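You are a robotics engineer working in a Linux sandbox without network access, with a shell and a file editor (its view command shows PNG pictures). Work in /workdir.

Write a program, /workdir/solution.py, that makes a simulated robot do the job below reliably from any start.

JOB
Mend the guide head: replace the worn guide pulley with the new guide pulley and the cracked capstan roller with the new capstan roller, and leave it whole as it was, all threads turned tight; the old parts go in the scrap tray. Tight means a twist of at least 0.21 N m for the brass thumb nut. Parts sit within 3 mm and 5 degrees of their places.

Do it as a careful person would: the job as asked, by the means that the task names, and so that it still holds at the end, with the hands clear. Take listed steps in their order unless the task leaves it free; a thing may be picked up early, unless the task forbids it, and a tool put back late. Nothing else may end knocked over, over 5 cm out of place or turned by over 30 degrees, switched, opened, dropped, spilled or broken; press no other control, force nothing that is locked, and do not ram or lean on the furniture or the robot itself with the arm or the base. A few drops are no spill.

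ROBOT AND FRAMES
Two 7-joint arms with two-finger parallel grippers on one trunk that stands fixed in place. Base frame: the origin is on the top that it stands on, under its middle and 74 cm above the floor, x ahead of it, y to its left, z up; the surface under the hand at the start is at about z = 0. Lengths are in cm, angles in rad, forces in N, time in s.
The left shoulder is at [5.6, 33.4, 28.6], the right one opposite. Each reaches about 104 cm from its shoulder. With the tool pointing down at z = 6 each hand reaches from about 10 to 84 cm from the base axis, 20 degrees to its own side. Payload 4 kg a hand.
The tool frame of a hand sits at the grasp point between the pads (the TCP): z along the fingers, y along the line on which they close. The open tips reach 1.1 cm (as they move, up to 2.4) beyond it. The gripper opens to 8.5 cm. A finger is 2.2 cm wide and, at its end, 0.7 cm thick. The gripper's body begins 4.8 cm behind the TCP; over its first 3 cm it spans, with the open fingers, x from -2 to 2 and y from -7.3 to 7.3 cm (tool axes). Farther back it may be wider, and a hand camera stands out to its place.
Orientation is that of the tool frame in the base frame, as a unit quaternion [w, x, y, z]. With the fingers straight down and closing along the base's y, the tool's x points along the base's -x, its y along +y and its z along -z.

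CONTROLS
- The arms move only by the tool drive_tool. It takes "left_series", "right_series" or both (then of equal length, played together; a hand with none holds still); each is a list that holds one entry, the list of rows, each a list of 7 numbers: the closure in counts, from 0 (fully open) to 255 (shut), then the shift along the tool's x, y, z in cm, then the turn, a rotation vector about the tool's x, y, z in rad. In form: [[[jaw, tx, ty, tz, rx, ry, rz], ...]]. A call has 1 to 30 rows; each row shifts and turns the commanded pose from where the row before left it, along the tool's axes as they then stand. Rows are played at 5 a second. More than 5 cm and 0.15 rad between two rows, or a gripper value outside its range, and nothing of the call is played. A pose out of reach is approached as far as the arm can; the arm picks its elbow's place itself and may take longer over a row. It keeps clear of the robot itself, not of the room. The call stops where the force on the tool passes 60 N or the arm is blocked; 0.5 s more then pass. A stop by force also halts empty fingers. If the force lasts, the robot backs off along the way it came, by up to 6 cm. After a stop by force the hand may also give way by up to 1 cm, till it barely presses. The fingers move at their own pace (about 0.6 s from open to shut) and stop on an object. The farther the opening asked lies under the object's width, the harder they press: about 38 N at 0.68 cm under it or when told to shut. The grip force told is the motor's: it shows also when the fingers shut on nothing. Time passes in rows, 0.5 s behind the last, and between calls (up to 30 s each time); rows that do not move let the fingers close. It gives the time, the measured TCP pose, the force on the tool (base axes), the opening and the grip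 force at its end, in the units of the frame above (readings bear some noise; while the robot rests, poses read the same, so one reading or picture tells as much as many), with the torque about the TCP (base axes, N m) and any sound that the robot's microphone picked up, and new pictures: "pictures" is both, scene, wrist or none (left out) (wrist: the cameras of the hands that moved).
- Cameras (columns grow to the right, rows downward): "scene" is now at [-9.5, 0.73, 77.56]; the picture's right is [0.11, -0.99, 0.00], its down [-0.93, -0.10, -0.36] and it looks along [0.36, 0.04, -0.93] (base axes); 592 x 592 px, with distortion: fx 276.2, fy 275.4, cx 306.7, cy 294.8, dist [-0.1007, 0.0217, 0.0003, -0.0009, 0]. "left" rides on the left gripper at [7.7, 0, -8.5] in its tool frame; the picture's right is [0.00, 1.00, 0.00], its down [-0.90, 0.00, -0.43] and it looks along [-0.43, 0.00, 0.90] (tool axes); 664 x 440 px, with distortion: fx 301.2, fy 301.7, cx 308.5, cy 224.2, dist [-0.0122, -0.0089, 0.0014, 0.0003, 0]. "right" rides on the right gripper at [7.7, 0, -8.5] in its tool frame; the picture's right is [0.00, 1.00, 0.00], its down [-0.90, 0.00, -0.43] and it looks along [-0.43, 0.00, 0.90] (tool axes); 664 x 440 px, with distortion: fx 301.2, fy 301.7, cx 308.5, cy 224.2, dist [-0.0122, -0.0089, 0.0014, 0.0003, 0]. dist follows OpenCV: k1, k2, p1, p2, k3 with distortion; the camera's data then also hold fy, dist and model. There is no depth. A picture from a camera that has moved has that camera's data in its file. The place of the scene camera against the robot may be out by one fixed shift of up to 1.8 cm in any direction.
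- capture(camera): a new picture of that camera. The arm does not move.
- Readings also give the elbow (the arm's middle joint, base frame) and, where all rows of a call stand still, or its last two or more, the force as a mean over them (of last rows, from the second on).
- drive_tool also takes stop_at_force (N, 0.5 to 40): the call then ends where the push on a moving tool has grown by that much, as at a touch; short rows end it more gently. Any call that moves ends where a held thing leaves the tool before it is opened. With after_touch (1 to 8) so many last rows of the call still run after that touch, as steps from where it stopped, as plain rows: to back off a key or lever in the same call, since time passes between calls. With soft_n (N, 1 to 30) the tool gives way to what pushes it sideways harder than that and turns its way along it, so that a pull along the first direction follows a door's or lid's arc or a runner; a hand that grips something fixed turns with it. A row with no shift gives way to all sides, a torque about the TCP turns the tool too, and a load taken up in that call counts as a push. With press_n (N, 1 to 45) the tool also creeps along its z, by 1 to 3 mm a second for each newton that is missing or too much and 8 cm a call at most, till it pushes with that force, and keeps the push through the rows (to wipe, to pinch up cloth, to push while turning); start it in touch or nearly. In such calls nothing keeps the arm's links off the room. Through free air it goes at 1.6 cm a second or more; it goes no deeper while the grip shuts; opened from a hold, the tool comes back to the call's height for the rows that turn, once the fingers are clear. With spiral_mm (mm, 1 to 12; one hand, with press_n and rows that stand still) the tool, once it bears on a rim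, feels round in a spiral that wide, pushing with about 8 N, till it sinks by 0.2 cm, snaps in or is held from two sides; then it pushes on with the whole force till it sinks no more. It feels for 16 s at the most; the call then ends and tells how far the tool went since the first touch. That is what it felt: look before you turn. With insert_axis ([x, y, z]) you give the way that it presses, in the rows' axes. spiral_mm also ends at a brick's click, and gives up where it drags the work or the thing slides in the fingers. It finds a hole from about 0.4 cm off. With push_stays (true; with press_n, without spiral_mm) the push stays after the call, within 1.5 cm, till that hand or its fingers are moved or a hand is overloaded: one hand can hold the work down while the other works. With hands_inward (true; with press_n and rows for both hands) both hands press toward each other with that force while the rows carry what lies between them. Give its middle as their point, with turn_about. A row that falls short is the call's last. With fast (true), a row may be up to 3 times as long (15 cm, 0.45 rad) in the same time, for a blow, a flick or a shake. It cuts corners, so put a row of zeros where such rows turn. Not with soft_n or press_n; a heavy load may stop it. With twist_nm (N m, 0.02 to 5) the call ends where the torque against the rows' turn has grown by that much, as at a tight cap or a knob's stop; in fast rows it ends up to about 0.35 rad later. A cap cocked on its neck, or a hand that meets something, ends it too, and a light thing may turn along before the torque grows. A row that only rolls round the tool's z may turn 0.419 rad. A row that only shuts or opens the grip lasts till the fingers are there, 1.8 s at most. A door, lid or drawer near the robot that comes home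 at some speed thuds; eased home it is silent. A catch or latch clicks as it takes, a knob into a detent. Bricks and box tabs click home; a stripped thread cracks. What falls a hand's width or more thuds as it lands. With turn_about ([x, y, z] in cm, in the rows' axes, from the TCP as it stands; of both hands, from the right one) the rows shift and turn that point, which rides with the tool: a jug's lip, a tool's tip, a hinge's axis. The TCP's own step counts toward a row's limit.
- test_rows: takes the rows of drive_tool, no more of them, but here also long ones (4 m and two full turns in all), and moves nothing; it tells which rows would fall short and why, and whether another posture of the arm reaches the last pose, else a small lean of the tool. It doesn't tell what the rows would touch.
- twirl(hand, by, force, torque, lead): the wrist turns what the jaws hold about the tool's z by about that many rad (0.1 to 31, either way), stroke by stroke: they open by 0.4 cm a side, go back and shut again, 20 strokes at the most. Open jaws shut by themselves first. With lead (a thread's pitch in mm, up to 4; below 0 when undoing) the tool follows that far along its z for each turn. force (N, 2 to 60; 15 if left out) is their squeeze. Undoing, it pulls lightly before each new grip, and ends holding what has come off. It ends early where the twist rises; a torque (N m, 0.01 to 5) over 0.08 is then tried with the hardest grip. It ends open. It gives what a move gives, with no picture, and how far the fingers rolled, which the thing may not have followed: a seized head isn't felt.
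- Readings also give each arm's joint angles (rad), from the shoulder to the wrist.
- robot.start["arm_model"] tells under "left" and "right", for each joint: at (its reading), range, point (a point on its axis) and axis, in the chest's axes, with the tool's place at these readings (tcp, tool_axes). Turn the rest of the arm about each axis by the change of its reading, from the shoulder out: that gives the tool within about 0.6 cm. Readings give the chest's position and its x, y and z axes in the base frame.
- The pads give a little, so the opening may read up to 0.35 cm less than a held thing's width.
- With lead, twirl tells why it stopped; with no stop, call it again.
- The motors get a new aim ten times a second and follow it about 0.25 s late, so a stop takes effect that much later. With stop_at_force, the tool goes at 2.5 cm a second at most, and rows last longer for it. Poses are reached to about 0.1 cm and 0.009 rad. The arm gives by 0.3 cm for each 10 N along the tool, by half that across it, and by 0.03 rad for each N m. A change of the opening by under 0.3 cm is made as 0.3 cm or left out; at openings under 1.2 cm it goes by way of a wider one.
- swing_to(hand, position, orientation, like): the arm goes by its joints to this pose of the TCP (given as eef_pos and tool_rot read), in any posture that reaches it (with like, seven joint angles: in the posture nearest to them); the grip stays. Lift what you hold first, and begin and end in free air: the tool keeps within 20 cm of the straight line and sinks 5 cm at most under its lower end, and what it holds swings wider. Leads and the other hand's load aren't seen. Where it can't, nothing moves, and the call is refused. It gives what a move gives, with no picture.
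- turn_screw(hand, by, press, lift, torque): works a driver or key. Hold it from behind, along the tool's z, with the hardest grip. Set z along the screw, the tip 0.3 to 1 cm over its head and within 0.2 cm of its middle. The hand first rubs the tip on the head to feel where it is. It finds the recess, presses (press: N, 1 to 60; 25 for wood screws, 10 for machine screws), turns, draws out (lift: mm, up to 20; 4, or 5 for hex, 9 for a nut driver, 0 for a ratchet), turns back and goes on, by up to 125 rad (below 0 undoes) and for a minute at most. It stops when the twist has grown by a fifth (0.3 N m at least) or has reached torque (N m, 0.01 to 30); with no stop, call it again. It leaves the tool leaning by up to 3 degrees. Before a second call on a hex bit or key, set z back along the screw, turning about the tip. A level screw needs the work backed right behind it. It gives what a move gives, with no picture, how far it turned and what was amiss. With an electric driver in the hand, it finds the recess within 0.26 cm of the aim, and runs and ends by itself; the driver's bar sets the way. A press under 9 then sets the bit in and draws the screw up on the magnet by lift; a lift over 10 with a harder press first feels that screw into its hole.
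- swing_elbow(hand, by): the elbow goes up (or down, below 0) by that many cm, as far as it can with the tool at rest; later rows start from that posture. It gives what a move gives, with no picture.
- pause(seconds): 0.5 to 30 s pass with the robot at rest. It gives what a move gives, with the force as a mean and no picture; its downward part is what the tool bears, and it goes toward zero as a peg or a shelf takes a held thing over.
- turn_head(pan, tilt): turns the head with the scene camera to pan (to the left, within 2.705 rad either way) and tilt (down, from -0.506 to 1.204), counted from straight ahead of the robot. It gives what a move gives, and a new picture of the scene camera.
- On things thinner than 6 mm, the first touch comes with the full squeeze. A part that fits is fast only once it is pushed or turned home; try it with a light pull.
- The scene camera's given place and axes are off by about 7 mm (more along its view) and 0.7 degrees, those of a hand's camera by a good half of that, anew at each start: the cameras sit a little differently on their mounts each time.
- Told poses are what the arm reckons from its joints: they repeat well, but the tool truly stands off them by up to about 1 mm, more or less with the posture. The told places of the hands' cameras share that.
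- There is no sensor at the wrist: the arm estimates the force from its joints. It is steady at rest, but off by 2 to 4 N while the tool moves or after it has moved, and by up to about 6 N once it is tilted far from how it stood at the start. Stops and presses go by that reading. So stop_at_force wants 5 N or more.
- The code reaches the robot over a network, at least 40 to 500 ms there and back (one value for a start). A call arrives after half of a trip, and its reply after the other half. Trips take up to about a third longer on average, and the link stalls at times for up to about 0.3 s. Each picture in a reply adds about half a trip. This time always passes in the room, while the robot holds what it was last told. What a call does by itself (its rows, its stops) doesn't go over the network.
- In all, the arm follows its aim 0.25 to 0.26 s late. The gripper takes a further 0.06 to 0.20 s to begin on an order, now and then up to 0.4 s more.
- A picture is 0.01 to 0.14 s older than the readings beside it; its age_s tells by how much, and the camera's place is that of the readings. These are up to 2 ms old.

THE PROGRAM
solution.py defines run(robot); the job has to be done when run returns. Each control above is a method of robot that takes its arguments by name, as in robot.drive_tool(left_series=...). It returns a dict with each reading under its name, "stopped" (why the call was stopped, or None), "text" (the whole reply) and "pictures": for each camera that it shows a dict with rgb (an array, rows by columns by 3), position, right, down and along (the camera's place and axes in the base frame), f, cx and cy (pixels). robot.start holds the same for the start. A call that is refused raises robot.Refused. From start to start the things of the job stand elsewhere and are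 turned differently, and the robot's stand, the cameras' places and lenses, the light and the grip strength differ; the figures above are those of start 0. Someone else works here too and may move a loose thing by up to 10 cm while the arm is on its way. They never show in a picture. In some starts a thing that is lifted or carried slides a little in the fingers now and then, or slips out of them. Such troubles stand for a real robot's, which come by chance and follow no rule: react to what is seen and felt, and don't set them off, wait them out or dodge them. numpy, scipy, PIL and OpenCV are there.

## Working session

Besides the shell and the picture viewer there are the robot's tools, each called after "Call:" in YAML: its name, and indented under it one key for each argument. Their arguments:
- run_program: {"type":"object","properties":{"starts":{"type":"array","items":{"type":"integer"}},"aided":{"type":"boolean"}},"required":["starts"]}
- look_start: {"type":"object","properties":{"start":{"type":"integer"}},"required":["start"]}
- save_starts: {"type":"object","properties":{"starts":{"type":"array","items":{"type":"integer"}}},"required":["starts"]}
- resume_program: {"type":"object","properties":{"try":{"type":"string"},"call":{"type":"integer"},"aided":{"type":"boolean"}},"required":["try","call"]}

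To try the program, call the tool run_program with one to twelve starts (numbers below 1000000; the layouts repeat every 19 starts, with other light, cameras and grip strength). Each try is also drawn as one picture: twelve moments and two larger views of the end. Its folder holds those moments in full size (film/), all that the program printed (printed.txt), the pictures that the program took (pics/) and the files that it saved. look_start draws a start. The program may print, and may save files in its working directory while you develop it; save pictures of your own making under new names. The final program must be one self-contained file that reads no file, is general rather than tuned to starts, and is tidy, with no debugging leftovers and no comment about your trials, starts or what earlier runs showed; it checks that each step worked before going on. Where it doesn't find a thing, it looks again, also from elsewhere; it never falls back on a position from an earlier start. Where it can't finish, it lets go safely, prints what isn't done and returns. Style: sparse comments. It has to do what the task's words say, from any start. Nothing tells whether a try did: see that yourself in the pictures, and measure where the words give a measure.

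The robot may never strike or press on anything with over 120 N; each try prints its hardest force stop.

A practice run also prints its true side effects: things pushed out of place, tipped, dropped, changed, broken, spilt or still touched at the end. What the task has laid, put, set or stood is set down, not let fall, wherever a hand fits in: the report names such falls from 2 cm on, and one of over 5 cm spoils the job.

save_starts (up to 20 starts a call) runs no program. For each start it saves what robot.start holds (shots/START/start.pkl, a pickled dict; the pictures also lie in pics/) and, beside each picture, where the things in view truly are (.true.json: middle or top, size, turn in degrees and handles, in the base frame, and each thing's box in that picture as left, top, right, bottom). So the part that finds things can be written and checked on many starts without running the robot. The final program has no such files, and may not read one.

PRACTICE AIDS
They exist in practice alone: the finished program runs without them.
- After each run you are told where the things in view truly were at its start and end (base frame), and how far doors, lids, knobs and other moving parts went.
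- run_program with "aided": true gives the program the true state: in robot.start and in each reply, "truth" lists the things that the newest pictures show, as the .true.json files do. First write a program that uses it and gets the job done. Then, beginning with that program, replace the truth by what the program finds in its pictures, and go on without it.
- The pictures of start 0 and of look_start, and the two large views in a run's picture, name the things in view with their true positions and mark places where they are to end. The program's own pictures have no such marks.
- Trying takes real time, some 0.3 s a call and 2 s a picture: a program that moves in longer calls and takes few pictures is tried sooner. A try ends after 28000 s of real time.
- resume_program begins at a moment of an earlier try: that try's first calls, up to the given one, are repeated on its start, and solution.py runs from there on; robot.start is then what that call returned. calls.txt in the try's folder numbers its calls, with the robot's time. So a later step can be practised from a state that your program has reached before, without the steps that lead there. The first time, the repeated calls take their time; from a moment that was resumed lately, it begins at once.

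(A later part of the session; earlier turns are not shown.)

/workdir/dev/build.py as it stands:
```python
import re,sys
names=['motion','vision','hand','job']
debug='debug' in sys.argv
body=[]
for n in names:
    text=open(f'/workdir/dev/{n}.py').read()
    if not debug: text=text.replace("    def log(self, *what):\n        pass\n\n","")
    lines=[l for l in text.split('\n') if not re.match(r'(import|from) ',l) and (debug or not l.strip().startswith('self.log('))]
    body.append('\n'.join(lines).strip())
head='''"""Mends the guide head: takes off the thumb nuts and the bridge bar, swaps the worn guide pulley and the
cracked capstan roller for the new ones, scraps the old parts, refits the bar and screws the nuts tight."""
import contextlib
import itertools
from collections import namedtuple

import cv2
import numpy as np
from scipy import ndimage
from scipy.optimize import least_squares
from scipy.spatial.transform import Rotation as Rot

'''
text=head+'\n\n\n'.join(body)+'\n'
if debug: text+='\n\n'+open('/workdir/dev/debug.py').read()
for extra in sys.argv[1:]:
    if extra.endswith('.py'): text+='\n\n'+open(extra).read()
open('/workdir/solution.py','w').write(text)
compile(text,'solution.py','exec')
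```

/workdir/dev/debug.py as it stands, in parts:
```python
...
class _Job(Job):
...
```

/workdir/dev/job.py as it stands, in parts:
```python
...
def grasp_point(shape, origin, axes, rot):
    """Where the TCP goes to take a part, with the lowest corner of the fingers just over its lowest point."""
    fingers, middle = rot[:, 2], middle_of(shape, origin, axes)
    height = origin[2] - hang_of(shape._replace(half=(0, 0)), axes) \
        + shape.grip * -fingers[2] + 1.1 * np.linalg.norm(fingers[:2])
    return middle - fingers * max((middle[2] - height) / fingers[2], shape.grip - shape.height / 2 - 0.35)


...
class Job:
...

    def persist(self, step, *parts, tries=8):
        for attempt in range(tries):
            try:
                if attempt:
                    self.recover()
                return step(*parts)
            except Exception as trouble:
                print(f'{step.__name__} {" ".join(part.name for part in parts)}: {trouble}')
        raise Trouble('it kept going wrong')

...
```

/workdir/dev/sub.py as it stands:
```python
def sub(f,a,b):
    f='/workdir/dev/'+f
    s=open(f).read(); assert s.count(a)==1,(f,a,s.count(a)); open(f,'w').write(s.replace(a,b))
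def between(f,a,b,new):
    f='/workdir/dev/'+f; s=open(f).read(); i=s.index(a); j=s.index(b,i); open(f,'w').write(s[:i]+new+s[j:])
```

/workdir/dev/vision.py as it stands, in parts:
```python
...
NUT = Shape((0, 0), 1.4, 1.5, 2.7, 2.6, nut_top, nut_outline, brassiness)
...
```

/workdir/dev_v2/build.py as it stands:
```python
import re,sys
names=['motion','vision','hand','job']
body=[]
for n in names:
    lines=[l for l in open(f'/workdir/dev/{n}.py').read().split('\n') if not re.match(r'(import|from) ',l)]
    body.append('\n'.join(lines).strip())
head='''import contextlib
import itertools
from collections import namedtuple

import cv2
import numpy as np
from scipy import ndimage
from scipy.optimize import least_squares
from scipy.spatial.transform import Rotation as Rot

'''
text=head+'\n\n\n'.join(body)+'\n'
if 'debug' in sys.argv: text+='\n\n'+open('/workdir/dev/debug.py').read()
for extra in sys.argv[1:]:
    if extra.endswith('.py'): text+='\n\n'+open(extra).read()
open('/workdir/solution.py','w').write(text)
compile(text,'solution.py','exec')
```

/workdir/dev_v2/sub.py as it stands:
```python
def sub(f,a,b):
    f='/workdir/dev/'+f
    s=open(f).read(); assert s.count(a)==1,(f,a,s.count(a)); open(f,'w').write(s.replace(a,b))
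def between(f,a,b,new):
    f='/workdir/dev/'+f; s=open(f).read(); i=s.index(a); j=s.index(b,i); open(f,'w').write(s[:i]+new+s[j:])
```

Call:
run_program:
  starts: [122,123,124,125,126,127,128,129,130,131,132,133]
  aided: false

```text
start 122: the program ran to its end; ended at 855 s after 441 calls; force stops 0; side effects: none; picture: runs/047_start122/film.png
truly, at the start (base frame, cm): guide pulley middle [30.5, 10.8, 2.3], turned -90.0 degrees; capstan roller middle [17.3, -5.4, 1.1], turned -15.0 degrees; guide pulley middle [28.2, -21.8, 1.1], turned 12.0 degrees; bridge bar middle [30.5, 5.0, 4.1], turned -90.0 degrees; brass thumb nut middle [30.5, 15.0, 5.3], turned -90.0 degrees; brass thumb nut middle [30.5, -5.0, 5.3], turned -90.0 degrees; worn guide pulley middle [30.5, -0.8, 2.3], turned -90.0 degrees; cracked capstan roller middle [30.5, 5.0, 2.3], turned -90.0 degrees; scrap tray top [31.0, 29.0, 0.4], turned -90.0 degrees; leaflet middle [56.6, -2.5, 13.3], turned -83.0 degrees; scrap tray middle [31.0, 29.0, 1.8], turned -90.0 degrees; guide head plate middle [30.5, 5.0, 2.7], turned -90.0 degrees; patching chart middle [89.1, -8.0, 13.3], turned 90.0 degrees; clamp knob middle [34.0, 51.5, 1.0], turned 0.0 degrees; unpolished connector middle [24.0, 47.1, 3.6], turned -90.0 degrees; unpolished connector middle [24.0, 50.3, 3.6], turned -90.0 degrees
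truly, at the end (base frame, cm): guide pulley middle [30.8, 10.6, 2.3], turned -91.0 degrees; capstan roller middle [30.8, 4.8, 2.3], turned -30.0 degrees; guide pulley middle [30.8, -1.0, 2.3], turned 13.0 degrees; bridge bar middle [30.9, 4.8, 4.1], turned -90.0 degrees; brass thumb nut middle [30.8, 14.8, 5.3], turned 58.0 degrees; brass thumb nut middle [30.8, -5.2, 5.3], turned 56.0 degrees; worn guide pulley middle [28.2, 26.8, 1.5], turned -90.0 degrees; cracked capstan roller middle [33.8, 31.2, 1.5], turned -90.0 degrees; scrap tray top [31.0, 29.0, 0.4], turned -90.0 degrees; unpolished connector middle [24.0, 59.9, 3.6], turned -90.0 degrees; unpolished connector middle [24.0, 56.7, 3.6], turned -90.0 degrees; eight-way polishing jig middle [30.5, 75.0, 5.6], turned -90.0 degrees; brass collar middle [34.0, 60.5, 0.6], turned 0.0 degrees; unpolished connector middle [24.0, 53.5, 3.6], turned -90.0 degrees; leaflet middle [56.9, 75.0, 13.3], turned -90.0 degrees; unpolished connector middle [24.0, 50.3, 3.6], turned -90.0 degrees
The guide head is mended.

start 123: the program ran to its end; ended at 910 s after 448 calls; force stops 0; side effects: none; picture: runs/047_start123/film.png
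truly, at the start (base frame, cm): guide pulley middle [30.5, 15.8, 2.3], turned -90.0 degrees; capstan roller middle [7.8, 8.1, 1.1], turned -2.0 degrees; guide pulley middle [41.9, 1.5, 1.1], turned -180.0 degrees; bridge bar middle [30.5, 10.0, 4.1], turned -90.0 degrees; brass thumb nut middle [30.5, 20.0, 5.3], turned -90.0 degrees; brass thumb nut middle [30.5, 0.0, 5.3], turned -90.0 degrees; worn guide pulley middle [30.5, 4.2, 2.3], turned -90.0 degrees; cracked capstan roller middle [30.5, 10.0, 2.3], turned -90.0 degrees; scrap tray top [31.0, 34.0, 0.4], turned -90.0 degrees; guide head plate middle [30.5, 10.0, 2.7], turned -90.0 degrees; leaflet middle [58.4, 10.3, 13.3], turned -86.0 degrees; clamp knob middle [34.0, 56.5, 1.0], turned 0.0 degrees; unpolished connector middle [24.0, 52.1, 3.6], turned -90.0 degrees; brass collar middle [34.0, 65.5, 0.6], turned 0.0 degrees; scrap tray middle [31.0, 34.0, 1.8], turned -90.0 degrees; leaflet middle [56.9, 80.0, 13.3], turned -90.0 degrees
truly, at the end (base frame, cm): guide pulley middle [30.6, 15.9, 2.3], turned -90.0 degrees; capstan roller middle [30.6, 10.1, 2.3], turned 28.0 degrees; guide pulley middle [30.6, 4.3, 2.3], turned -168.0 degrees; bridge bar middle [30.6, 10.1, 4.1], turned -90.0 degrees; brass thumb nut middle [30.7, 20.1, 5.3], turned 75.0 degrees; brass thumb nut middle [30.6, 0.1, 5.3], turned 62.0 degrees; worn guide pulley middle [28.3, 31.8, 1.5], turned -90.0 degrees; cracked capstan roller middle [33.8, 36.3, 1.5], turned -90.0 degrees; scrap tray top [31.0, 34.0, 0.4], turned -90.0 degrees; unpolished connector middle [24.0, 64.9, 3.6], turned -90.0 degrees; unpolished connector middle [24.0, 61.7, 3.6], turned -90.0 degrees; unpolished connector middle [24.0, 58.5, 3.6],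 turned -90.0 degrees; brass collar middle [34.0, 65.5, 0.6], turned 0.0 degrees; unpolished connector middle [24.0, 55.3, 3.6], turned -90.0 degrees; clamp knob middle [34.0, 56.5, 1.0], turned 0.0 degrees; unpolished connector middle [24.0, 52.1, 3.6], turned -90.0 degrees
The guide head is mended.

start 124: the program ran to its end; ended at 1065 s after 505 calls; force stops 0; side effects: none; picture: runs/047_start124/film.png
truly, at the start (base frame, cm): guide pulley middle [25.5, 20.8, 2.3], turned -90.0 degrees; capstan roller middle [33.6, -7.5, 1.1], turned 23.0 degrees; guide pulley middle [15.6, 14.1, 1.1], turned 120.0 degrees; bridge bar middle [25.5, 15.0, 4.1], turned -90.0 degrees; brass thumb nut middle [25.5, 25.0, 5.3], turned -90.0 degrees; brass thumb nut middle [25.5, 5.0, 5.3], turned -90.0 degrees; worn guide pulley middle [25.5, 9.2, 2.3], turned -90.0 degrees; cracked capstan roller middle [25.5, 15.0, 2.3], turned -90.0 degrees; scrap tray top [26.0, 39.0, 0.4], turned -90.0 degrees; leaflet middle [53.4, 14.8, 13.3], turned -101.0 degrees; clamp knob middle [29.0, 61.5, 1.0], turned 0.0 degrees; brass collar middle [29.0, 70.5, 0.6], turned 0.0 degrees; guide head plate middle [25.5, 15.0, 2.7], turned -90.0 degrees; leaflet middle [51.9, 85.0, 13.3], turned -90.0 degrees; scrap tray middle [26.0, 39.0, 1.8], turned -90.0 degrees; eight-way polishing jig middle [25.5, 85.0, 5.6], turned -90.0 degrees
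truly, at the end (base frame, cm): guide pulley middle [25.2, 20.9, 2.3], turned -90.0 degrees; capstan roller middle [25.2, 15.1, 2.3], turned -52.0 degrees; guide pulley middle [25.2, 9.3, 2.3], turned 166.0 degrees; bridge bar middle [25.2, 15.1, 4.1], turned -90.0 degrees; brass thumb nut middle [25.2, 25.1, 5.3], turned 81.0 degrees; brass thumb nut middle [25.2, 5.1, 5.3], turned 68.0 degrees; worn guide pulley middle [23.3, 36.9, 1.5], turned -90.0 degrees; cracked capstan roller middle [28.6, 41.4, 1.5], turned -90.0 degrees; scrap tray top [26.0, 39.0, 0.4], turned -90.0 degrees; clamp knob middle [29.0, 61.5, 1.0], turned 0.0 degrees; unpolished connector middle [19.0, 63.5, 3.6], turned -90.0 degrees; unpolished connector middle [19.0, 66.7, 3.6], turned -90.0 degrees; brass collar middle [29.0, 70.5, 0.6], turned 0.0 degrees; unpolished connector middle [19.0, 60.3, 3.6], turned -90.0 degrees; unpolished connector middle [19.0, 57.1, 3.6], turned -90.0 degrees; leaflet middle [51.9, 85.0, 13.3], turned -90.0 degrees
mount new guide pulley: it slipped out of the fingers
screw_on brass thumb nut: it is not where it was seen
The guide head is mended.

start 125: the program ran to its end; ended at 933 s after 444 calls; force stops 0; side effects: none; picture: runs/047_start125/film.png
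truly, at the start (base frame, cm): guide pulley middle [30.5, 10.8, 2.3], turned -90.0 degrees; capstan roller middle [20.6, -5.0, 1.1], turned 113.0 degrees; guide pulley middle [42.5, -7.1, 1.1], turned 138.0 degrees; bridge bar middle [30.5, 5.0, 4.1], turned -90.0 degrees; brass thumb nut middle [30.5, 15.0, 5.3], turned -90.0 degrees; brass thumb nut middle [30.5, -5.0, 5.3], turned -90.0 degrees; worn guide pulley middle [30.5, -0.8, 2.3], turned -90.0 degrees; cracked capstan roller middle [30.5, 5.0, 2.3], turned -90.0 degrees; scrap tray top [31.0, 29.0, 0.4], turned -90.0 degrees; clamp knob middle [34.0, 51.5, 1.0], turned 0.0 degrees; scrap tray middle [31.0, 29.0, 1.8], turned -90.0 degrees; leaflet middle [59.4, 4.1, 13.3], turned -87.0 degrees; guide head plate middle [30.5, 5.0, 2.7], turned -90.0 degrees; unpolished connector middle [24.0, 47.1, 3.6], turned -90.0 degrees; unpolished connector middle [24.0, 50.3, 3.6], turned -90.0 degrees; brass collar middle [34.0, 60.5, 0.6], turned 0.0 degrees
truly, at the end (base frame, cm): guide pulley middle [30.5, 10.0, 2.3], turned -89.0 degrees; capstan roller middle [30.6, 4.2, 2.3], turned 173.0 degrees; guide pulley middle [30.7, -1.6, 2.3], turned 153.0 degrees; bridge bar middle [30.6, 4.2, 4.1], turned -89.0 degrees; brass thumb nut middle [30.5, 14.2, 5.3], turned 63.0 degrees; brass thumb nut middle [30.7, -5.8, 5.3], turned 52.0 degrees; worn guide pulley middle [28.3, 26.8, 1.5], turned -91.0 degrees; cracked capstan roller middle [33.8, 31.1, 1.5], turned -91.0 degrees; scrap tray top [31.0, 29.0, 0.4], turned -90.0 degrees; unpolished connector middle [24.0, 59.9, 3.6], turned -90.0 degrees; unpolished connector middle [24.0, 56.7, 3.6], turned -90.0 degrees; eight-way polishing jig middle [30.5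, 75.0, 5.6], turned -90.0 degrees; brass collar middle [34.0, 60.5, 0.6], turned 0.0 degrees; unpolished connector middle [24.0, 53.5, 3.6], turned -90.0 degrees; leaflet middle [56.9, 75.0, 13.3], turned -90.0 degrees; unpolished connector middle [24.0, 50.3, 3.6], turned -90.0 degrees
The guide head is mended.

start 126: the program ran to its end; ended at 909 s after 444 calls; force stops 0; side effects: none; picture: runs/047_start126/film.png
truly, at the start (base frame, cm): guide pulley middle [30.5, 20.8, 2.3], turned -90.0 degrees; capstan roller middle [41.2, 9.0, 1.1], turned 139.0 degrees; guide pulley middle [18.9, -1.2, 1.1], turned -128.0 degrees; bridge bar middle [30.5, 15.0, 4.1], turned -90.0 degrees; brass thumb nut middle [30.5, 25.0, 5.3], turned -90.0 degrees; brass thumb nut middle [30.5, 5.0, 5.3], turned -90.0 degrees; worn guide pulley middle [30.5, 9.2, 2.3], turned -90.0 degrees; cracked capstan roller middle [30.5, 15.0, 2.3], turned -90.0 degrees; scrap tray top [31.0, 39.0, 0.4], turned -90.0 degrees; clamp knob middle [34.0, 61.5, 1.0], turned 0.0 degrees; brass collar middle [34.0, 70.5, 0.6], turned 0.0 degrees; unpolished connector middle [24.0, 60.3, 3.6], turned -90.0 degrees; unpolished connector middle [24.0, 57.1, 3.6], turned -90.0 degrees; leaflet middle [56.9, 85.0, 13.3], turned -90.0 degrees; leaflet middle [56.9, 8.7, 13.3], turned -89.0 degrees; eight-way polishing jig middle [30.5, 85.0, 5.6], turned -90.0 degrees
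truly, at the end (base frame, cm): guide pulley middle [30.5, 20.1, 2.3], turned -90.0 degrees; capstan roller middle [30.5, 14.3, 2.3], turned 64.0 degrees; guide pulley middle [30.5, 8.5, 2.3], turned -83.0 degrees; bridge bar middle [30.5, 14.3, 4.1], turned -90.0 degrees; brass thumb nut middle [30.5, 24.3, 5.3], turned 85.0 degrees; brass thumb nut middle [30.5, 4.3, 5.3], turned 64.0 degrees; worn guide pulley middle [28.2, 36.8, 1.5], turned -90.0 degrees; cracked capstan roller middle [33.7, 41.2, 1.5], turned -90.0 degrees; scrap tray top [31.0, 39.0, 0.4], turned -90.0 degrees; unpolished connector middle [24.0, 66.7, 3.6], turned -90.0 degrees; unpolished connector middle [24.0, 63.5, 3.6], turned -90.0 degrees; unpolished connector middle [24.0, 69.9, 3.6], turned -90.0 degrees; unpolished connector middle [24.0, 60.3, 3.6], turned -90.0 degrees; clamp knob middle [34.0, 61.5, 1.0], turned 0.0 degrees; unpolished connector middle [24.0, 57.1, 3.6], turned -90.0 degrees; brass collar middle [34.0, 70.5, 0.6], turned 0.0 degrees
The guide head is mended.

start 127: the program ran to its end; ended at 936 s after 475 calls; force stops 0; side effects: none; picture: runs/047_start127/film.png
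truly, at the start (base frame, cm): guide pulley middle [25.5, 5.8, 2.3], turned -90.0 degrees; capstan roller middle [26.7, -19.8, 1.1], turned 139.0 degrees; guide pulley middle [16.0, -22.7, 1.1], turned 14.0 degrees; bridge bar middle [25.5, 0.0, 4.1], turned -90.0 degrees; brass thumb nut middle [25.5, 10.0, 5.3], turned -90.0 degrees; brass thumb nut middle [25.5, -10.0, 5.3], turned -90.0 degrees; worn guide pulley middle [25.5, -5.8, 2.3], turned -90.0 degrees; cracked capstan roller middle [25.5, 0.0, 2.3], turned -90.0 degrees; scrap tray top [26.0, 24.0, 0.4], turned -90.0 degrees; leaflet middle [52.6, -10.8, 13.3], turned -78.0 degrees; scrap tray middle [26.0, 24.0, 1.8], turned -90.0 degrees; guide head plate middle [25.5, 0.0, 2.7], turned -90.0 degrees; clamp knob middle [29.0, 46.5, 1.0], turned 0.0 degrees; unpolished connector middle [19.0, 42.1, 3.6], turned -90.0 degrees; unpolished connector middle [19.0, 45.3, 3.6], turned -90.0 degrees; patching chart middle [84.1, -13.0, 13.3], turned 90.0 degrees
truly, at the end (base frame, cm): guide pulley middle [25.6, 5.7, 2.3], turned -91.0 degrees; capstan roller middle [25.6, -0.1, 2.3], turned 139.0 degrees; guide pulley middle [25.6, -5.9, 2.3], turned 13.0 degrees; bridge bar middle [25.6, -0.2, 4.1], turned -89.0 degrees; brass thumb nut middle [25.5, 9.9, 5.3], turned 42.0 degrees; brass thumb nut middle [25.7, -10.1, 5.3], turned 113.0 degrees; worn guide pulley middle [23.3, 21.9, 1.5], turned -90.0 degrees; cracked capstan roller middle [28.8, 25.8, 1.5], turned -93.0 degrees; scrap tray top [26.0, 24.0, 0.4], turned -90.0 degrees; leaflet middle [51.9, 70.0, 13.3], turned -90.0 degrees; eight-way polishing jig middle [25.5, 70.0, 5.6], turned -90.0 degrees; brass collar middle [29.0, 55.5,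 0.6], turned 0.0 degrees; clamp knob middle [29.0, 46.5, 1.0], turned 0.0 degrees; unpolished connector middle [19.0, 85.1, 3.6], turned -90.0 degrees; unpolished connector middle [19.0, 88.3, 3.6], turned -90.0 degrees; unpolished connector middle [19.0, 42.1, 3.6], turned -90.0 degrees
The guide head is mended.

start 128: the program ran to its end; ended at 853 s after 442 calls; force stops 0; side effects: none; picture: runs/047_start128/film.png
truly, at the start (base frame, cm): guide pulley middle [25.5, 20.8, 2.3], turned -90.0 degrees; capstan roller middle [13.2, 10.5, 1.1], turned -45.0 degrees; guide pulley middle [35.0, 18.5, 1.1], turned -158.0 degrees; bridge bar middle [25.5, 15.0, 4.1], turned -90.0 degrees; brass thumb nut middle [25.5, 25.0, 5.3], turned -90.0 degrees; brass thumb nut middle [25.5, 5.0, 5.3], turned -90.0 degrees; worn guide pulley middle [25.5, 9.2, 2.3], turned -90.0 degrees; cracked capstan roller middle [25.5, 15.0, 2.3], turned -90.0 degrees; scrap tray top [26.0, 39.0, 0.4], turned -90.0 degrees; leaflet middle [54.0, 10.9, 13.3], turned -81.0 degrees; guide head plate middle [25.5, 15.0, 2.7], turned -90.0 degrees; clamp knob middle [29.0, 61.5, 1.0], turned 0.0 degrees; leaflet middle [51.9, 85.0, 13.3], turned -90.0 degrees; scrap tray middle [26.0, 39.0, 1.8], turned -90.0 degrees; brass collar middle [29.0, 70.5, 0.6], turned 0.0 degrees
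truly, at the end (base frame, cm): guide pulley middle [25.6, 20.5, 2.3], turned -90.0 degrees; capstan roller middle [25.6, 14.7, 2.3], turned -45.0 degrees; guide pulley middle [25.6, 8.9, 2.3], turned -83.0 degrees; bridge bar middle [25.6, 14.7, 4.1], turned -90.0 degrees; brass thumb nut middle [25.6, 24.7, 5.3], turned 82.0 degrees; brass thumb nut middle [25.7, 4.7, 5.3], turned 70.0 degrees; worn guide pulley middle [23.3, 36.9, 1.5], turned -90.0 degrees; cracked capstan roller middle [28.8, 41.3, 1.5], turned -90.0 degrees; scrap tray top [26.0, 39.0, 0.4], turned -90.0 degrees; clamp knob middle [29.0, 61.5, 1.0], turned 0.0 degrees; brass collar middle [29.0, 70.5, 0.6], turned 0.0 degrees; leaflet middle [51.9, 85.0, 13.3], turned -90.0 degrees; eight-way polishing jig middle [25.5, 85.0, 5.6], turned -90.0 degrees
The guide head is mended.

start 129: the program ran to its end; ended at 820 s after 441 calls; force stops 0; side effects: none; picture: runs/047_start129/film.png
truly, at the start (base frame, cm): guide pulley middle [30.5, 5.8, 2.3], turned -90.0 degrees; capstan roller middle [31.8, -28.9, 1.1], turned 126.0 degrees; guide pulley middle [40.1, 8.0, 1.1], turned 165.0 degrees; bridge bar middle [30.5, 0.0, 4.1], turned -90.0 degrees; brass thumb nut middle [30.5, 10.0, 5.3], turned -90.0 degrees; brass thumb nut middle [30.5, -10.0, 5.3], turned -90.0 degrees; worn guide pulley middle [30.5, -5.8, 2.3], turned -90.0 degrees; cracked capstan roller middle [30.5, 0.0, 2.3], turned -90.0 degrees; scrap tray top [31.0, 24.0, 0.4], turned -90.0 degrees; leaflet middle [58.4, -8.9, 13.3], turned -93.0 degrees; guide head plate middle [30.5, 0.0, 2.7], turned -90.0 degrees; scrap tray middle [31.0, 24.0, 1.8], turned -90.0 degrees; unpolished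 connector middle [24.0, 42.1, 3.6], turned -90.0 degrees; clamp knob middle [34.0, 46.5, 1.0], turned 0.0 degrees; unpolished connector middle [24.0, 45.3, 3.6], turned -90.0 degrees; unpolished connector middle [24.0, 48.5, 3.6], turned -90.0 degrees
truly, at the end (base frame, cm): guide pulley middle [30.1, 5.8, 2.3], turned -90.0 degrees; capstan roller middle [30.1, 0.0, 2.3], turned 126.0 degrees; guide pulley middle [30.1, -5.8, 2.3], turned 110.0 degrees; bridge bar middle [30.1, 0.1, 4.1], turned -90.0 degrees; brass thumb nut middle [30.1, 10.0, 5.3], turned 66.0 degrees; brass thumb nut middle [30.1, -10.0, 5.3], turned 53.0 degrees; worn guide pulley middle [28.4, 21.9, 1.5], turned -90.0 degrees; cracked capstan roller middle [33.8, 26.1, 1.5], turned -90.0 degrees; scrap tray top [31.0, 24.0, 0.4], turned -90.0 degrees; eight-way polishing jig middle [30.5, 70.0, 5.6], turned -90.0 degrees; unpolished connector middle [24.0, 54.9, 3.6], turned -90.0 degrees; leaflet middle [56.9, 70.0, 13.3], turned -90.0 degrees; brass collar middle [34.0, 55.5, 0.6], turned 0.0 degrees; unpolished connector middle [24.0, 51.7, 3.6], turned -90.0 degrees; unpolished connector middle [24.0, 48.5, 3.6], turned -90.0 degrees; clamp knob middle [34.0, 46.5, 1.0], turned 0.0 degrees
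The guide head is mended.

start 130: the program ran to its end; ended at 1176 s after 649 calls; force stops 0; side effects: none; picture: runs/047_start130/film.png
truly, at the start (base frame, cm): guide pulley middle [25.5, 20.8, 2.3], turned -90.0 degrees; capstan roller middle [14.4, 11.3, 1.1], turned 18.0 degrees; guide pulley middle [19.7, -4.3, 1.1], turned -32.0 degrees; bridge bar middle [25.5, 15.0, 4.1], turned -90.0 degrees; brass thumb nut middle [25.5, 25.0, 5.3], turned -90.0 degrees; brass thumb nut middle [25.5, 5.0, 5.3], turned -90.0 degrees; worn guide pulley middle [25.5, 9.2, 2.3], turned -90.0 degrees; cracked capstan roller middle [25.5, 15.0, 2.3], turned -90.0 degrees; scrap tray top [26.0, 39.0, 0.4], turned -90.0 degrees; leaflet middle [48.9, 23.4, 13.3], turned -93.0 degrees; guide head plate middle [25.5, 15.0, 2.7], turned -90.0 degrees; clamp knob middle [29.0, 61.5, 1.0], turned 0.0 degrees; unpolished connector middle [19.0, 57.1, 3.6], turned -90.0 degrees; scrap tray middle [26.0, 39.0, 1.8], turned -90.0 degrees; unpolished connector middle [19.0, 60.3, 3.6], turned -90.0 degrees; unpolished connector middle [19.0, 63.5, 3.6], turned -90.0 degrees
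truly, at the end (base frame, cm): guide pulley middle [25.7, 20.6, 2.3], turned -90.0 degrees; capstan roller middle [25.6, 14.8, 2.3], turned 17.0 degrees; guide pulley middle [25.7, 9.0, 2.3], turned -32.0 degrees; bridge bar middle [25.6, 14.8, 4.1], turned -90.0 degrees; brass thumb nut middle [25.7, 24.8, 5.3], turned 83.0 degrees; brass thumb nut middle [25.7, 4.8, 5.3], turned 55.0 degrees; worn guide pulley middle [23.3, 36.8, 1.5], turned -90.0 degrees; cracked capstan roller middle [28.8, 41.2, 1.5], turned -90.0 degrees; scrap tray top [26.0, 39.0, 0.4], turned -90.0 degrees; clamp knob middle [29.0, 61.5, 1.0], turned 0.0 degrees; unpolished connector middle [19.0, 66.7, 3.6], turned -90.0 degrees; unpolished connector middle [19.0, 63.5, 3.6], turned -90.0 degrees; brass collar middle [29.0, 70.5, 0.6], turned 0.0 degrees; unpolished connector middle [19.0, 69.9, 3.6], turned -90.0 degrees; unpolished connector middle [19.0, 60.3, 3.6], turned -90.0 degrees; unpolished connector middle [19.0, 57.1, 3.6], turned -90.0 degrees
screw_on brass thumb nut: it slipped out of the fingers
screw_on brass thumb nut: the fingers did not close on it
screw_on brass thumb nut: it slipped out of the fingers
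screw_on brass thumb nut: the fingers did not close on it
The guide head is mended.

start 131: the program ran to its end; ended at 919 s after 518 calls; force stops 0; side effects: none; picture: runs/047_start131/film.png
truly, at the start (base frame, cm): guide pulley middle [25.5, 5.8, 2.3], turned -90.0 degrees; capstan roller middle [15.7, 0.8, 1.1], turned -11.0 degrees; guide pulley middle [31.7, -20.7, 1.1], turned 172.0 degrees; bridge bar middle [25.5, 0.0, 4.1], turned -90.0 degrees; brass thumb nut middle [25.5, 10.0, 5.3], turned -90.0 degrees; brass thumb nut middle [25.5, -10.0, 5.3], turned -90.0 degrees; worn guide pulley middle [25.5, -5.8, 2.3], turned -90.0 degrees; cracked capstan roller middle [25.5, 0.0, 2.3], turned -90.0 degrees; scrap tray top [26.0, 24.0, 0.4], turned -90.0 degrees; leaflet middle [52.7, -10.7, 13.3], turned -88.0 degrees; guide head plate middle [25.5, 0.0, 2.7], turned -90.0 degrees; scrap tray middle [26.0, 24.0, 1.8], turned -90.0 degrees; clamp knob middle [29.0, 46.5, 1.0], turned 0.0 degrees; patching chart middle [84.1, -13.0, 13.3], turned 90.0 degrees
truly, at the end (base frame, cm): guide pulley middle [25.1, 5.6, 2.3], turned -91.0 degrees; capstan roller middle [25.1, -0.2, 2.3], turned 5.0 degrees; guide pulley middle [25.0, -6.0, 2.3], turned 171.0 degrees; bridge bar middle [25.0, -0.2, 4.1], turned -90.0 degrees; brass thumb nut middle [25.1, 9.8, 5.3], turned 72.0 degrees; brass thumb nut middle [25.0, -10.2, 5.3], turned -8.0 degrees; worn guide pulley middle [23.2, 22.0, 1.5], turned -90.0 degrees; cracked capstan roller middle [28.7, 26.2, 1.5], turned -90.0 degrees; scrap tray top [26.0, 24.0, 0.4], turned -90.0 degrees; leaflet middle [51.9, 70.0, 13.3], turned -90.0 degrees; eight-way polishing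 jig middle [25.5, 70.0, 5.6], turned -90.0 degrees; brass collar middle [29.0, 55.5, 0.6], turned 0.0 degrees; clamp knob middle [29.0, 46.5, 1.0], turned 0.0 degrees; unpolished connector middle [19.0, 85.1, 3.6], turned -90.0 degrees; unpolished connector middle [19.0, 88.3, 3.6], turned -90.0 degrees; unpolished connector middle [19.0, 42.1, 3.6], turned -90.0 degrees
set_aside bridge bar: it slipped out of the fingers
scrap cracked capstan roller: it slipped out of the fingers
scrap cracked capstan roller: it has slid back onto the guide head
mount new capstan roller: it is not where it was seen
The guide head is mended.

start 132: the program ran to its end; ended at 877 s after 498 calls; force stops 0; side effects: none; picture: runs/047_start132/film.png
truly, at the start (base frame, cm): guide pulley middle [20.5, 5.8, 2.3], turned -90.0 degrees; capstan roller middle [4.9, -23.4, 1.1], turned 88.0 degrees; guide pulley middle [33.4, -3.0, 1.1], turned 127.0 degrees; bridge bar middle [20.5, 0.0, 4.1], turned -90.0 degrees; brass thumb nut middle [20.5, 10.0, 5.3], turned -90.0 degrees; brass thumb nut middle [20.5, -10.0, 5.3], turned -90.0 degrees; worn guide pulley middle [20.5, -5.8, 2.3], turned -90.0 degrees; cracked capstan roller middle [20.5, 0.0, 2.3], turned -90.0 degrees; scrap tray top [21.0, 24.0, 0.4], turned -90.0 degrees; leaflet middle [50.6, 2.1, 13.3], turned -94.0 degrees; scrap tray middle [21.0, 24.0, 1.8], turned -90.0 degrees; guide head plate middle [20.5, 0.0, 2.7], turned -90.0 degrees; clamp knob middle [24.0, 46.5, 1.0], turned 0.0 degrees; brass collar middle [24.0, 55.5, 0.6], turned 0.0 degrees
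truly, at the end (base frame, cm): guide pulley middle [20.4, 6.0, 2.3], turned -91.0 degrees; capstan roller middle [20.4, 0.2, 2.3], turned -167.0 degrees; guide pulley middle [20.3, -5.6, 2.3], turned 52.0 degrees; bridge bar middle [20.4, 0.3, 4.1], turned -90.0 degrees; brass thumb nut middle [20.5, 10.2, 5.3], turned 118.0 degrees; brass thumb nut middle [20.3, -9.8, 5.3], turned 124.0 degrees; worn guide pulley middle [18.4, 21.7, 1.5], turned -89.0 degrees; cracked capstan roller middle [23.8, 26.3, 1.5], turned -89.0 degrees; scrap tray top [21.0, 24.0, 0.4], turned -90.0 degrees; leaflet middle [46.9, 70.0, 13.3], turned -90.0 degrees; eight-way polishing jig middle [20.5, 70.0, 5.6], turned -90.0 degrees; brass collar middle [24.0, 55.5, 0.6], turned 0.0 degrees; clamp knob middle [24.0, 46.5, 1.0], turned 0.0 degrees
mount new capstan roller: it is not where it was seen
The guide head is mended.

start 133: the program ran to its end; ended at 823 s after 454 calls; force stops 0; side effects: none; picture: runs/047_start133/film.png
truly, at the start (base frame, cm): guide pulley middle [30.5, 10.8, 2.3], turned -90.0 degrees; capstan roller middle [30.3, -11.5, 1.1], turned -94.0 degrees; guide pulley middle [44.6, -7.6, 1.1], turned 57.0 degrees; bridge bar middle [30.5, 5.0, 4.1], turned -90.0 degrees; brass thumb nut middle [30.5, 15.0, 5.3], turned -90.0 degrees; brass thumb nut middle [30.5, -5.0, 5.3], turned -90.0 degrees; worn guide pulley middle [30.5, -0.8, 2.3], turned -90.0 degrees; cracked capstan roller middle [30.5, 5.0, 2.3], turned -90.0 degrees; scrap tray top [31.0, 29.0, 0.4], turned -90.0 degrees; scrap tray middle [31.0, 29.0, 1.8], turned -90.0 degrees; leaflet middle [61.6, 2.1, 13.3], turned -96.0 degrees; clamp knob middle [34.0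, 51.5, 1.0], turned 0.0 degrees; guide head plate middle [30.5, 5.0, 2.7], turned -90.0 degrees; unpolished connector middle [24.0, 47.1, 3.6], turned -90.0 degrees; unpolished connector middle [24.0, 50.3, 3.6], turned -90.0 degrees; unpolished connector middle [24.0, 53.5, 3.6], turned -90.0 degrees
truly, at the end (base frame, cm): guide pulley middle [30.7, 10.2, 2.3], turned -90.0 degrees; capstan roller middle [30.8, 4.4, 2.3], turned -94.0 degrees; guide pulley middle [30.9, -1.4, 2.3], turned -33.0 degrees; bridge bar middle [30.8, 4.3, 4.1], turned -89.0 degrees; brass thumb nut middle [30.6, 14.4, 5.3], turned 69.0 degrees; brass thumb nut middle [31.0, -5.6, 5.3], turned 55.0 degrees; worn guide pulley middle [28.3, 26.8, 1.5], turned -90.0 degrees; cracked capstan roller middle [33.8, 31.2, 1.5], turned -90.0 degrees; scrap tray top [31.0, 29.0, 0.4], turned -90.0 degrees; unpolished connector middle [24.0, 59.9, 3.6], turned -90.0 degrees; unpolished connector middle [24.0, 56.7, 3.6], turned -90.0 degrees; eight-way polishing jig middle [30.5, 75.0, 5.6], turned -90.0 degrees; brass collar middle [34.0, 60.5, 0.6], turned 0.0 degrees; unpolished connector middle [24.0, 53.5, 3.6], turned -90.0 degrees; leaflet middle [56.9, 75.0, 13.3], turned -90.0 degrees; unpolished connector middle [24.0, 50.3, 3.6], turned -90.0 degrees
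mount new guide pulley: it is not where it was seen
The guide head is mended.
```

```bash
cd /workdir; ls runs | tail -3; grep -c CRASH runs/047_*/log.txt | tr '\n' ' '; echo; dev/L 047_start130 190 | sed -n '/STEP screw/,$p' | grep -v -E "regripped|on to|test " | head -80
```

```text
047_start131
047_start132
047_start133
runs/047_start122/log.txt:0 runs/047_start123/log.txt:0 runs/047_start124/log.txt:0 runs/047_start125/log.txt:0 runs/047_start126/log.txt:0 runs/047_start127/log.txt:0 runs/047_start128/log.txt:0 runs/047_start129/log.txt:0 runs/047_start130/log.txt:0 runs/047_start131/log.txt:0 runs/047_start132/log.txt:0 runs/047_start133/log.txt:0 
[266 479s] STEP screw a thumb nut tight
[270 483s] spot nut True from z 20.03 [31.63 -3.06 0. ] q 1.00 
[271 483s] spot nut True from z 20.03 [ 28.66 -10.51 0. ] q 1.00 
[272 483s] grip right turn 0.00 lean 0.00 along 0 open 4.70 room 4.78 cost 0.00
 # 280 491.00 stopped in row 4 (right hand): the held thing left the tool; the commanded pose is now the measured one [31.64, -3.1, 9.6] [33.0, 65.18, 38.01]
PRINT screw_on nut: it slipped out of the fingers
[280 491s] RECOVER
[294 509s] study nut [24.21 -0.05 0. ] 3 True q 0.91 [23.99 -0.23 0.77] [-0.01 0.01 -1. ] fallen True 
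[295 509s] spot nut True from z 12.48 [ 28.67 -10.55 0. ] q 1.00 
[299 509s] grip right turn -150.00 lean -35.00 along 0 open 4.70 room 1.20 cost 6.20
PRINT screw_on nut: the fingers did not close on it
[303 530s] RECOVER
[318 552s] study nut [23.19 1.35 0. ] 3 True q 0.85 [23.25 1.18 0.76] [-0.01 -0. -1. ] fallen True 
[321 552s] grip right turn -180.00 lean -25.00 along 0 open 4.70 room 1.15 cost 6.56
 ! 322 drive_tool [0.382, 0.475, -0.625, 2.398, -1.246, -0.01, -1.222] [23.17, 0.18, 9.82]
 ! 323 drive_tool [0.257, 0.628, -0.82, 2.402, -1.155, -0.19, -1.279] [23.3, 0.28, 7.81]
 ! 324 drive_tool [0.222, 0.906, -0.92, 2.429, -0.916, -0.473, -1.428] [23.27, 0.31, 2.77]
 ! 325 drive_tool [0.211, 0.92, -0.934, 2.438, -0.895, -0.496, -1.449] [23.24, 0.29, 2.79]
 ! 326 drive_tool [0.211, 0.764, -0.911, 2.424, -1.014, -0.346, -1.386] [23.32, 0.27, 5.81]
 ! 327 drive_tool [0.374, 0.489, -0.63, 2.391, -1.257, -0.01, -1.211] [23.32, 0.34, 9.61]
[330 576s] set_down [37.78 -7.7 0. ] 330.16 lean 60.00 []
[348 612s] study nut [37.51 -6.57 0. ] 3 True q 0.82 [37.63 -6.68 1.42] [-0.87 0.5 0.02] fallen True 
[349 612s] spot nut True from z 12.48 [ 28.64 -10.58 0. ] q 0.95 
[350 612s] grip right turn 0.00 lean 60.00 along 0 open 4.70 room 1.82 cost 2.41
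[357 628s] set_down [ 37.78 -12.2 0. ] 300.16 lean -28.78 []
[374 661s] study nut [ 37.8 -12.09 0. ] 3 True q 0.95 [ 37.82 -12.15 0.75] [0. 0. 1.] fallen False 
[375 661s] spot nut False from z 12.60 [ 28.64 -10.58 0. ]
[376 661s] grip right turn 0.00 lean 0.00 along 0 open 4.70 room 3.76 cost 0.00
 # 385 675.90 stopped in row 1 (right hand): the held thing left the tool; the commanded pose is now the measured one [37.83, -12.16, 10.0] [32.99, 65.19, 38.02]
PRINT screw_on nut: it slipped out of the fingers
[385 676s] RECOVER
[399 695s] study nut [ 35.15 -12.63 0. ] 3 True q 0.91 [ 35.15 -12.87 0.77] [-0. 0.01 -1. ] fallen True 
[400 695s] spot nut True from z 12.52 [ 28.65 -10.71 0. ] q 0.68 
[401 695s] grip right turn 60.00 lean -35.00 along 0 open 4.70 room 3.13 cost 5.74
PRINT screw_on nut: the fingers did not close on it
[405 711s] RECOVER
 ! 409 swing_to [0.679, 0.33, -0.033, 1.223, 0.01, 1.588, 1.005] [40.31, -3.8, 38.01]
[422 740s] study nut [ 36.29 -13.13 0. ] 3 True q 0.88 [ 36.33 -13.34 0.77] [-0.01 0.01 -1. ] fallen True 
[423 740s] spot nut True from z 12.46 [ 28.7 -10.67 0. ] q 0.67 
[424 740s] grip right turn 30.00 lean -35.00 along 0 open 4.70 room 2.62 cost 5.67
[431 759s] set_down [ 37.76 -12.23 0. ] 300.20 lean 54.10 []
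[448 790s] study nut [ 37.82 -11.21 0. ] 3 True q 0.89 [ 37.89 -11.42 1.41] [-0.49 0.87 0.01] fallen True 
[449 790s] spot nut False from z 12.54 [ 28.7 -10.67 0. ]
[450 790s] grip right turn 0.00 lean 60.00 along 0 open 4.70 room 1.72 cost 2.44
[457 806s] set_down [ 37.76 -12.23 0. ] 300.20 lean -29.30 []
[474 838s] study nut [ 38.01 -12.23 0. ] 3 True q 0.97 [ 38.05 -12.28 0.75] [ 0. -0. 1.] fallen False 
[475 838s] spot nut True from z 12.57 [ 28.69 -10.55 0. ] q 0.62 
[476 838s] grip right turn 0.00 lean 0.00 along 0 open 4.70 room 3.97 cost 0.00
[488 860s] inspect True [-0.15 -0.02 2.62] was [0.05 0. 2.62] tilt [ 0.27 -0.08] q 0.97 w 2.75 
[493 866s] touch 5.06 [-0.02 -0.01 0.46] [-0.5 0. -1.3]
[494 866s] press 5.06 [-1. -1. 3.8]
[496 874s] first 4.93 [-0.02 0.12 0.33] [-3.6 2. 0.7] [11.99, -9.49, 62.89]
 # 531 960.20 stopped in row 10 (right hand): the torque grew by the amount asked; the commanded pose is now the measured one [25.71, 4.74, 7.25] [32.99, 65.18, 38.02]
 # 536 968.90 stopped in row 4 (right hand): the torque grew by the amount asked; the commanded pose is now the measured one [25.7, 4.73, 7.26] [33.0, 65.18, 38.01]
 # 541 979.90 stopped in row 14 (right hand): the torque grew by the amount asked; the commanded pose is now the measured one [25.68, 4.77, 7.25] [33.0, 65.18, 38.01]
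 # 546 988.30 stopped in row 3 (right hand): the torque grew by the amount asked; the commanded pose is now the measured one [25.76, 4.72, 7.23] [33.0, 65.18, 38.02]
[553 996s] seat error [ 0. -0. -0.15]
[553 996s] check nut True q 1.00 
[553 996s] STEP screw a thumb nut tight
[557 1002s] spot nut True from z 19.91 [ 28.63 -10.54 0. ] q 1.00 
[558 1002s] grip right turn 0.00 lean 0.00 along 0 open 4.70 room 5.51 cost 0.00
[568 1014s] inspect True [-0.03 -0.04 2.69] was [0.03 0. 2.69] tilt [-0.39 -0.05] q 0.92 w 2.73 
[573 1019s] touch 5.19 [0.04 0.02 0.59] [0.6 0.3 3.4]
[574 1020s] press 5.19 [ 0.1 -0.7 6.6]
[576 1028s] first 5.10 [-0.04 0.09 0.5 ] [-2.7 3. 3.2] [30.8, -5.19, 48.3]
 # 612 1122.40 stopped in row 10 (right hand): the torque grew by the amount asked; the commanded pose is now the measured one [25.66, 24.71, 7.22] [32.99, 65.18, 38.02]
 # 617 1131.30 stopped in row 3 (right hand): the torque grew by the amount asked; the commanded pose is now the measured one [25.7, 24.71, 7.32] [32.99, 65.18, 38.01]
 # 622 1138.60 stopped in row 2 (right hand): the torque grew by the amount asked; the commanded pose is now the measured one [25.67, 24.71, 7.34] [32.99, 65.18, 38.02]
 # 627 1145.50 stopped in row 2 (right hand): the torque grew by the amount asked; the commanded pose is now the measured one [25.66, 24.72, 7.36] [33.0, 65.18, 38.02]
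[634 1153s] seat error [-0.03 -0. -0.07]
[634 1153s] check nut True q 1.00 
[634 1153s] STEP check the finished work
[638 1157s] spot worn guide pulley True from z 20.08 [23.42 36.79 0.4 ] q 1.00 
[640 1159s] spot cracked capstan roller True from z 20.07 [28.87 41.14 0.4 ] q 1.00 
[646 1166s] seat error [-0.06 0. -0.05]
[646 1166s] check bridge bar True q 0.68 
[646 1166s] RECOVER
PRINT The guide head is mended.
```

```bash
cd /workdir; dev/L 045_start104 190 | sed -n '/STEP screw/,$p' | grep -v -E "regripped|on to|test " | head -40
```

```text
[358 671s] STEP screw a thumb nut tight
[362 675s] spot nut True from z 20.03 [35.05 -8.07 0. ] q 1.00 
[363 675s] grip right turn 0.00 lean 0.00 along 0 open 4.70 room 4.17 cost 0.00
[373 687s] inspect True [-0.16 0.05 2.77] was [0.1 0. 2.61] tilt [ 6.11 -0.85] q 0.45 w 2.69 
[374 687s] set_down [35.14 -8.11 0. ] 270.26 lean 6.12 []
[376 693s] inspect True [0.19 0.03 2.59] was [-0.16 0.05 2.77] tilt [-0.71 -0.46] q 1.00 w 2.69 
[382 702s] spot nut True from z 11.98 [35.12 -8.19 0. ] q 1.00 
[384 704s] spot nut True from z 20.05 [35.13 -8.2 0. ] q 1.00 
[385 704s] grip right turn 0.00 lean 0.00 along 0 open 4.70 room 4.21 cost 0.00
 # 393 711.70 stopped in row 4 (right hand): the held thing left the tool; the commanded pose is now the measured one [35.03, -8.21, 9.62] [33.02, 65.16, 37.97]
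PRINT screw_on nut: it slipped out of the fingers
[393 712s] RECOVER
[407 730s] study nut [ 29.53 -11.75 0. ] 3 True q 0.88 [ 29.36 -12.01 0.77] [-0. 0.02 -1. ] fallen True 
[408 730s] grip right turn 30.00 lean -35.00 along 0 open 4.70 room 2.83 cost 5.67
PRINT screw_on nut: the fingers did not close on it
[412 746s] RECOVER
[427 768s] study nut [ 30.25 -12.42 0. ] 3 True q 0.90 [ 30.16 -12.71 0.77] [ 0. 0.02 -1. ] fallen True 
[428 768s] grip right turn -45.00 lean -35.00 along 0 open 4.70 room 3.47 cost 5.70
[435 786s] set_down [ 32.11 -12.63 0. ] 270.26 lean 54.11 []
 ! 437 drive_tool [-0.88, 1.304, -0.918, 2.407, 0.312, 0.024, 1.607] [32.1, -13.87, 3.97]
 ! 438 drive_tool [-0.871, 1.333, -0.89, 2.398, 0.332, 0.007, 1.62] [32.07, -13.84, 2.83]
 ! 439 drive_tool [-0.873, 1.333, -0.89, 2.398, 0.332, 0.007, 1.621] [32.06, -13.84, 2.83]
[452 819s] study nut [ 32.58 -11.77 0. ] 3 True q 0.83 [ 32.55 -11.89 1.42] [-0.01 1. 0.03] fallen True 
[453 819s] grip right turn 0.00 lean 30.00 along 0 open 4.70 room 3.72 cost 2.73
[460 834s] set_down [ 35.11 -12.63 0. ] 240.26 lean -35.00 []
[477 867s] study nut [ 35.45 -12.38 0. ] 3 True q 0.94 [ 35.37 -12.38 0.75] [ 0. -0. 1.] fallen False 
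[478 867s] grip right turn 0.00 lean 0.00 along 0 open 4.70 room 5.39 cost 0.00
[490 888s] inspect True [-0.09 0.07 2.63] was [-0.02 0. 2.63] tilt [-0.93 0.14] q 0.95 w 2.76 
[495 893s] touch 5.22 [ 0.04 -0. 0.62] [ 0.5 -1.3 -0.4]
[496 894s] press 5.22 [ 0.2 -2.5 4.2]
[498 902s] first 5.12 [-0.11 0.03 0.52] [-3.3 -1.8 3.3] [14.19, -10.9, 63.5]
 # 533 988.40 stopped in row 12 (right hand): the torque grew by the amount asked; the commanded pose is now the measured one [30.71, -0.12, 7.3] [33.02, 65.16, 37.98]
 # 538 996.90 stopped in row 2 (right hand): the torque grew by the amount asked; the commanded pose is now the measured one [30.72, -0.11, 7.31] [33.02, 65.16, 37.98]
 # 543 1004.10 stopped in row 3 (right hand): the torque grew by the amount asked; the commanded pose is now the measured one [30.61, -0.05, 7.22] [33.02, 65.16, 37.98]
 # 548 1011.00 stopped in row 2 (right hand): the torque grew by the amount asked; the commanded pose is now the measured one [30.79, -0.14, 7.33] [33.02, 65.16, 37.98]
[555 1018s] seat error [ 0.02 0.04 -0.05]
[555 1018s] check nut True q 1.00 
[555 1018s] STEP screw a thumb nut tight
[559 1025s] spot nut True from z 19.97 [ 9.31 17.82 0. ] q 1.00 
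[561 1025s] grip right turn -15.00 lean 0.00 along 0 open 4.70 room 5.77 cost 0.03
```

```bash
cd /workdir; cat > /tmp/e8.py <<'EOF'
from sub import *
sub('job.py', '''    return middle - fingers * max((middle[2] - height) / fingers[2], shape.grip - shape.height / 2 - 0.35)
''', '''    point = middle - fingers * max((middle[2] - height) / fingers[2], shape.grip - shape.height / 2 - 0.35)
    # An upturned nut's head lies so low that only that corner gets a hold on it.
    return point + fingers * (0.8, 0.8, 0) if shape is NUT and axes[2, 2] < -0.9 else point
''')
sub('job.py', "def persist(self, step, *parts, tries=8):", "def persist(self, step, *parts, tries=12):")
EOF
dev/py /tmp/e8.py; echo "RESUME=('047_start130', 280)" > /tmp/res.py
cat >> /tmp/res.py <<'EOF'
_steps = _Job.steps
_Job.steps = lambda s: _steps(s)[:1]
EOF
python3 dev/build.py debug /tmp/res.py
```

```text
(no output)
```

Call:
resume_program:
  try: "047_start130"
  call: 280
  aided: false

```text
start 130: the program ran to its end; ended at 1051 s after 295 calls; force stops 0; side effects: none; picture: runs/048_start130/film.png
truly, at the start (base frame, cm): guide pulley middle [25.5, 20.8, 2.3], turned -90.0 degrees; capstan roller middle [14.4, 11.3, 1.1], turned 18.0 degrees; guide pulley middle [19.7, -4.3, 1.1], turned -32.0 degrees; bridge bar middle [25.5, 15.0, 4.1], turned -90.0 degrees; brass thumb nut middle [25.5, 25.0, 5.3], turned -90.0 degrees; brass thumb nut middle [25.5, 5.0, 5.3], turned -90.0 degrees; worn guide pulley middle [25.5, 9.2, 2.3], turned -90.0 degrees; cracked capstan roller middle [25.5, 15.0, 2.3], turned -90.0 degrees; scrap tray top [26.0, 39.0, 0.4], turned -90.0 degrees; leaflet middle [48.9, 23.4, 13.3], turned -93.0 degrees; guide head plate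 middle [25.5, 15.0, 2.7], turned -90.0 degrees; clamp knob middle [29.0, 61.5, 1.0], turned 0.0 degrees; unpolished connector middle [19.0, 57.1, 3.6], turned -90.0 degrees; scrap tray middle [26.0, 39.0, 1.8], turned -90.0 degrees; unpolished connector middle [19.0, 60.3, 3.6], turned -90.0 degrees; unpolished connector middle [19.0, 63.5, 3.6], turned -90.0 degrees
truly, at the end (base frame, cm): guide pulley middle [25.7, 20.6, 2.3], turned -90.0 degrees; capstan roller middle [25.7, 14.8, 2.3], turned 18.0 degrees; guide pulley middle [25.8, 9.0, 2.3], turned -32.0 degrees; bridge bar middle [25.6, 14.8, 4.1], turned -90.0 degrees; brass thumb nut middle [28.6, -10.5, 0.8], turned -11.0 degrees; brass thumb nut middle [25.8, 4.8, 5.3], turned -25.0 degrees; worn guide pulley middle [23.3, 36.8, 1.5], turned -90.0 degrees; cracked capstan roller middle [28.8, 41.2, 1.5], turned -90.0 degrees; scrap tray top [26.0, 39.0, 0.4], turned -90.0 degrees; clamp knob middle [29.0, 61.5, 1.0], turned 0.0 degrees; unpolished connector middle [19.0, 66.7, 3.6], turned -90.0 degrees; unpolished connector middle [19.0, 63.5, 3.6], turned -90.0 degrees; brass collar middle [29.0, 70.5, 0.6], turned 0.0 degrees; unpolished connector middle [19.0, 69.9, 3.6], turned -90.0 degrees; unpolished connector middle [19.0, 60.3, 3.6], turned -90.0 degrees; unpolished connector middle [19.0, 57.1, 3.6], turned -90.0 degrees
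screw_on brass thumb nut: it slipped out of the fingers
screw_on brass thumb nut: it slipped out of the fingers
The guide head is mended.
```

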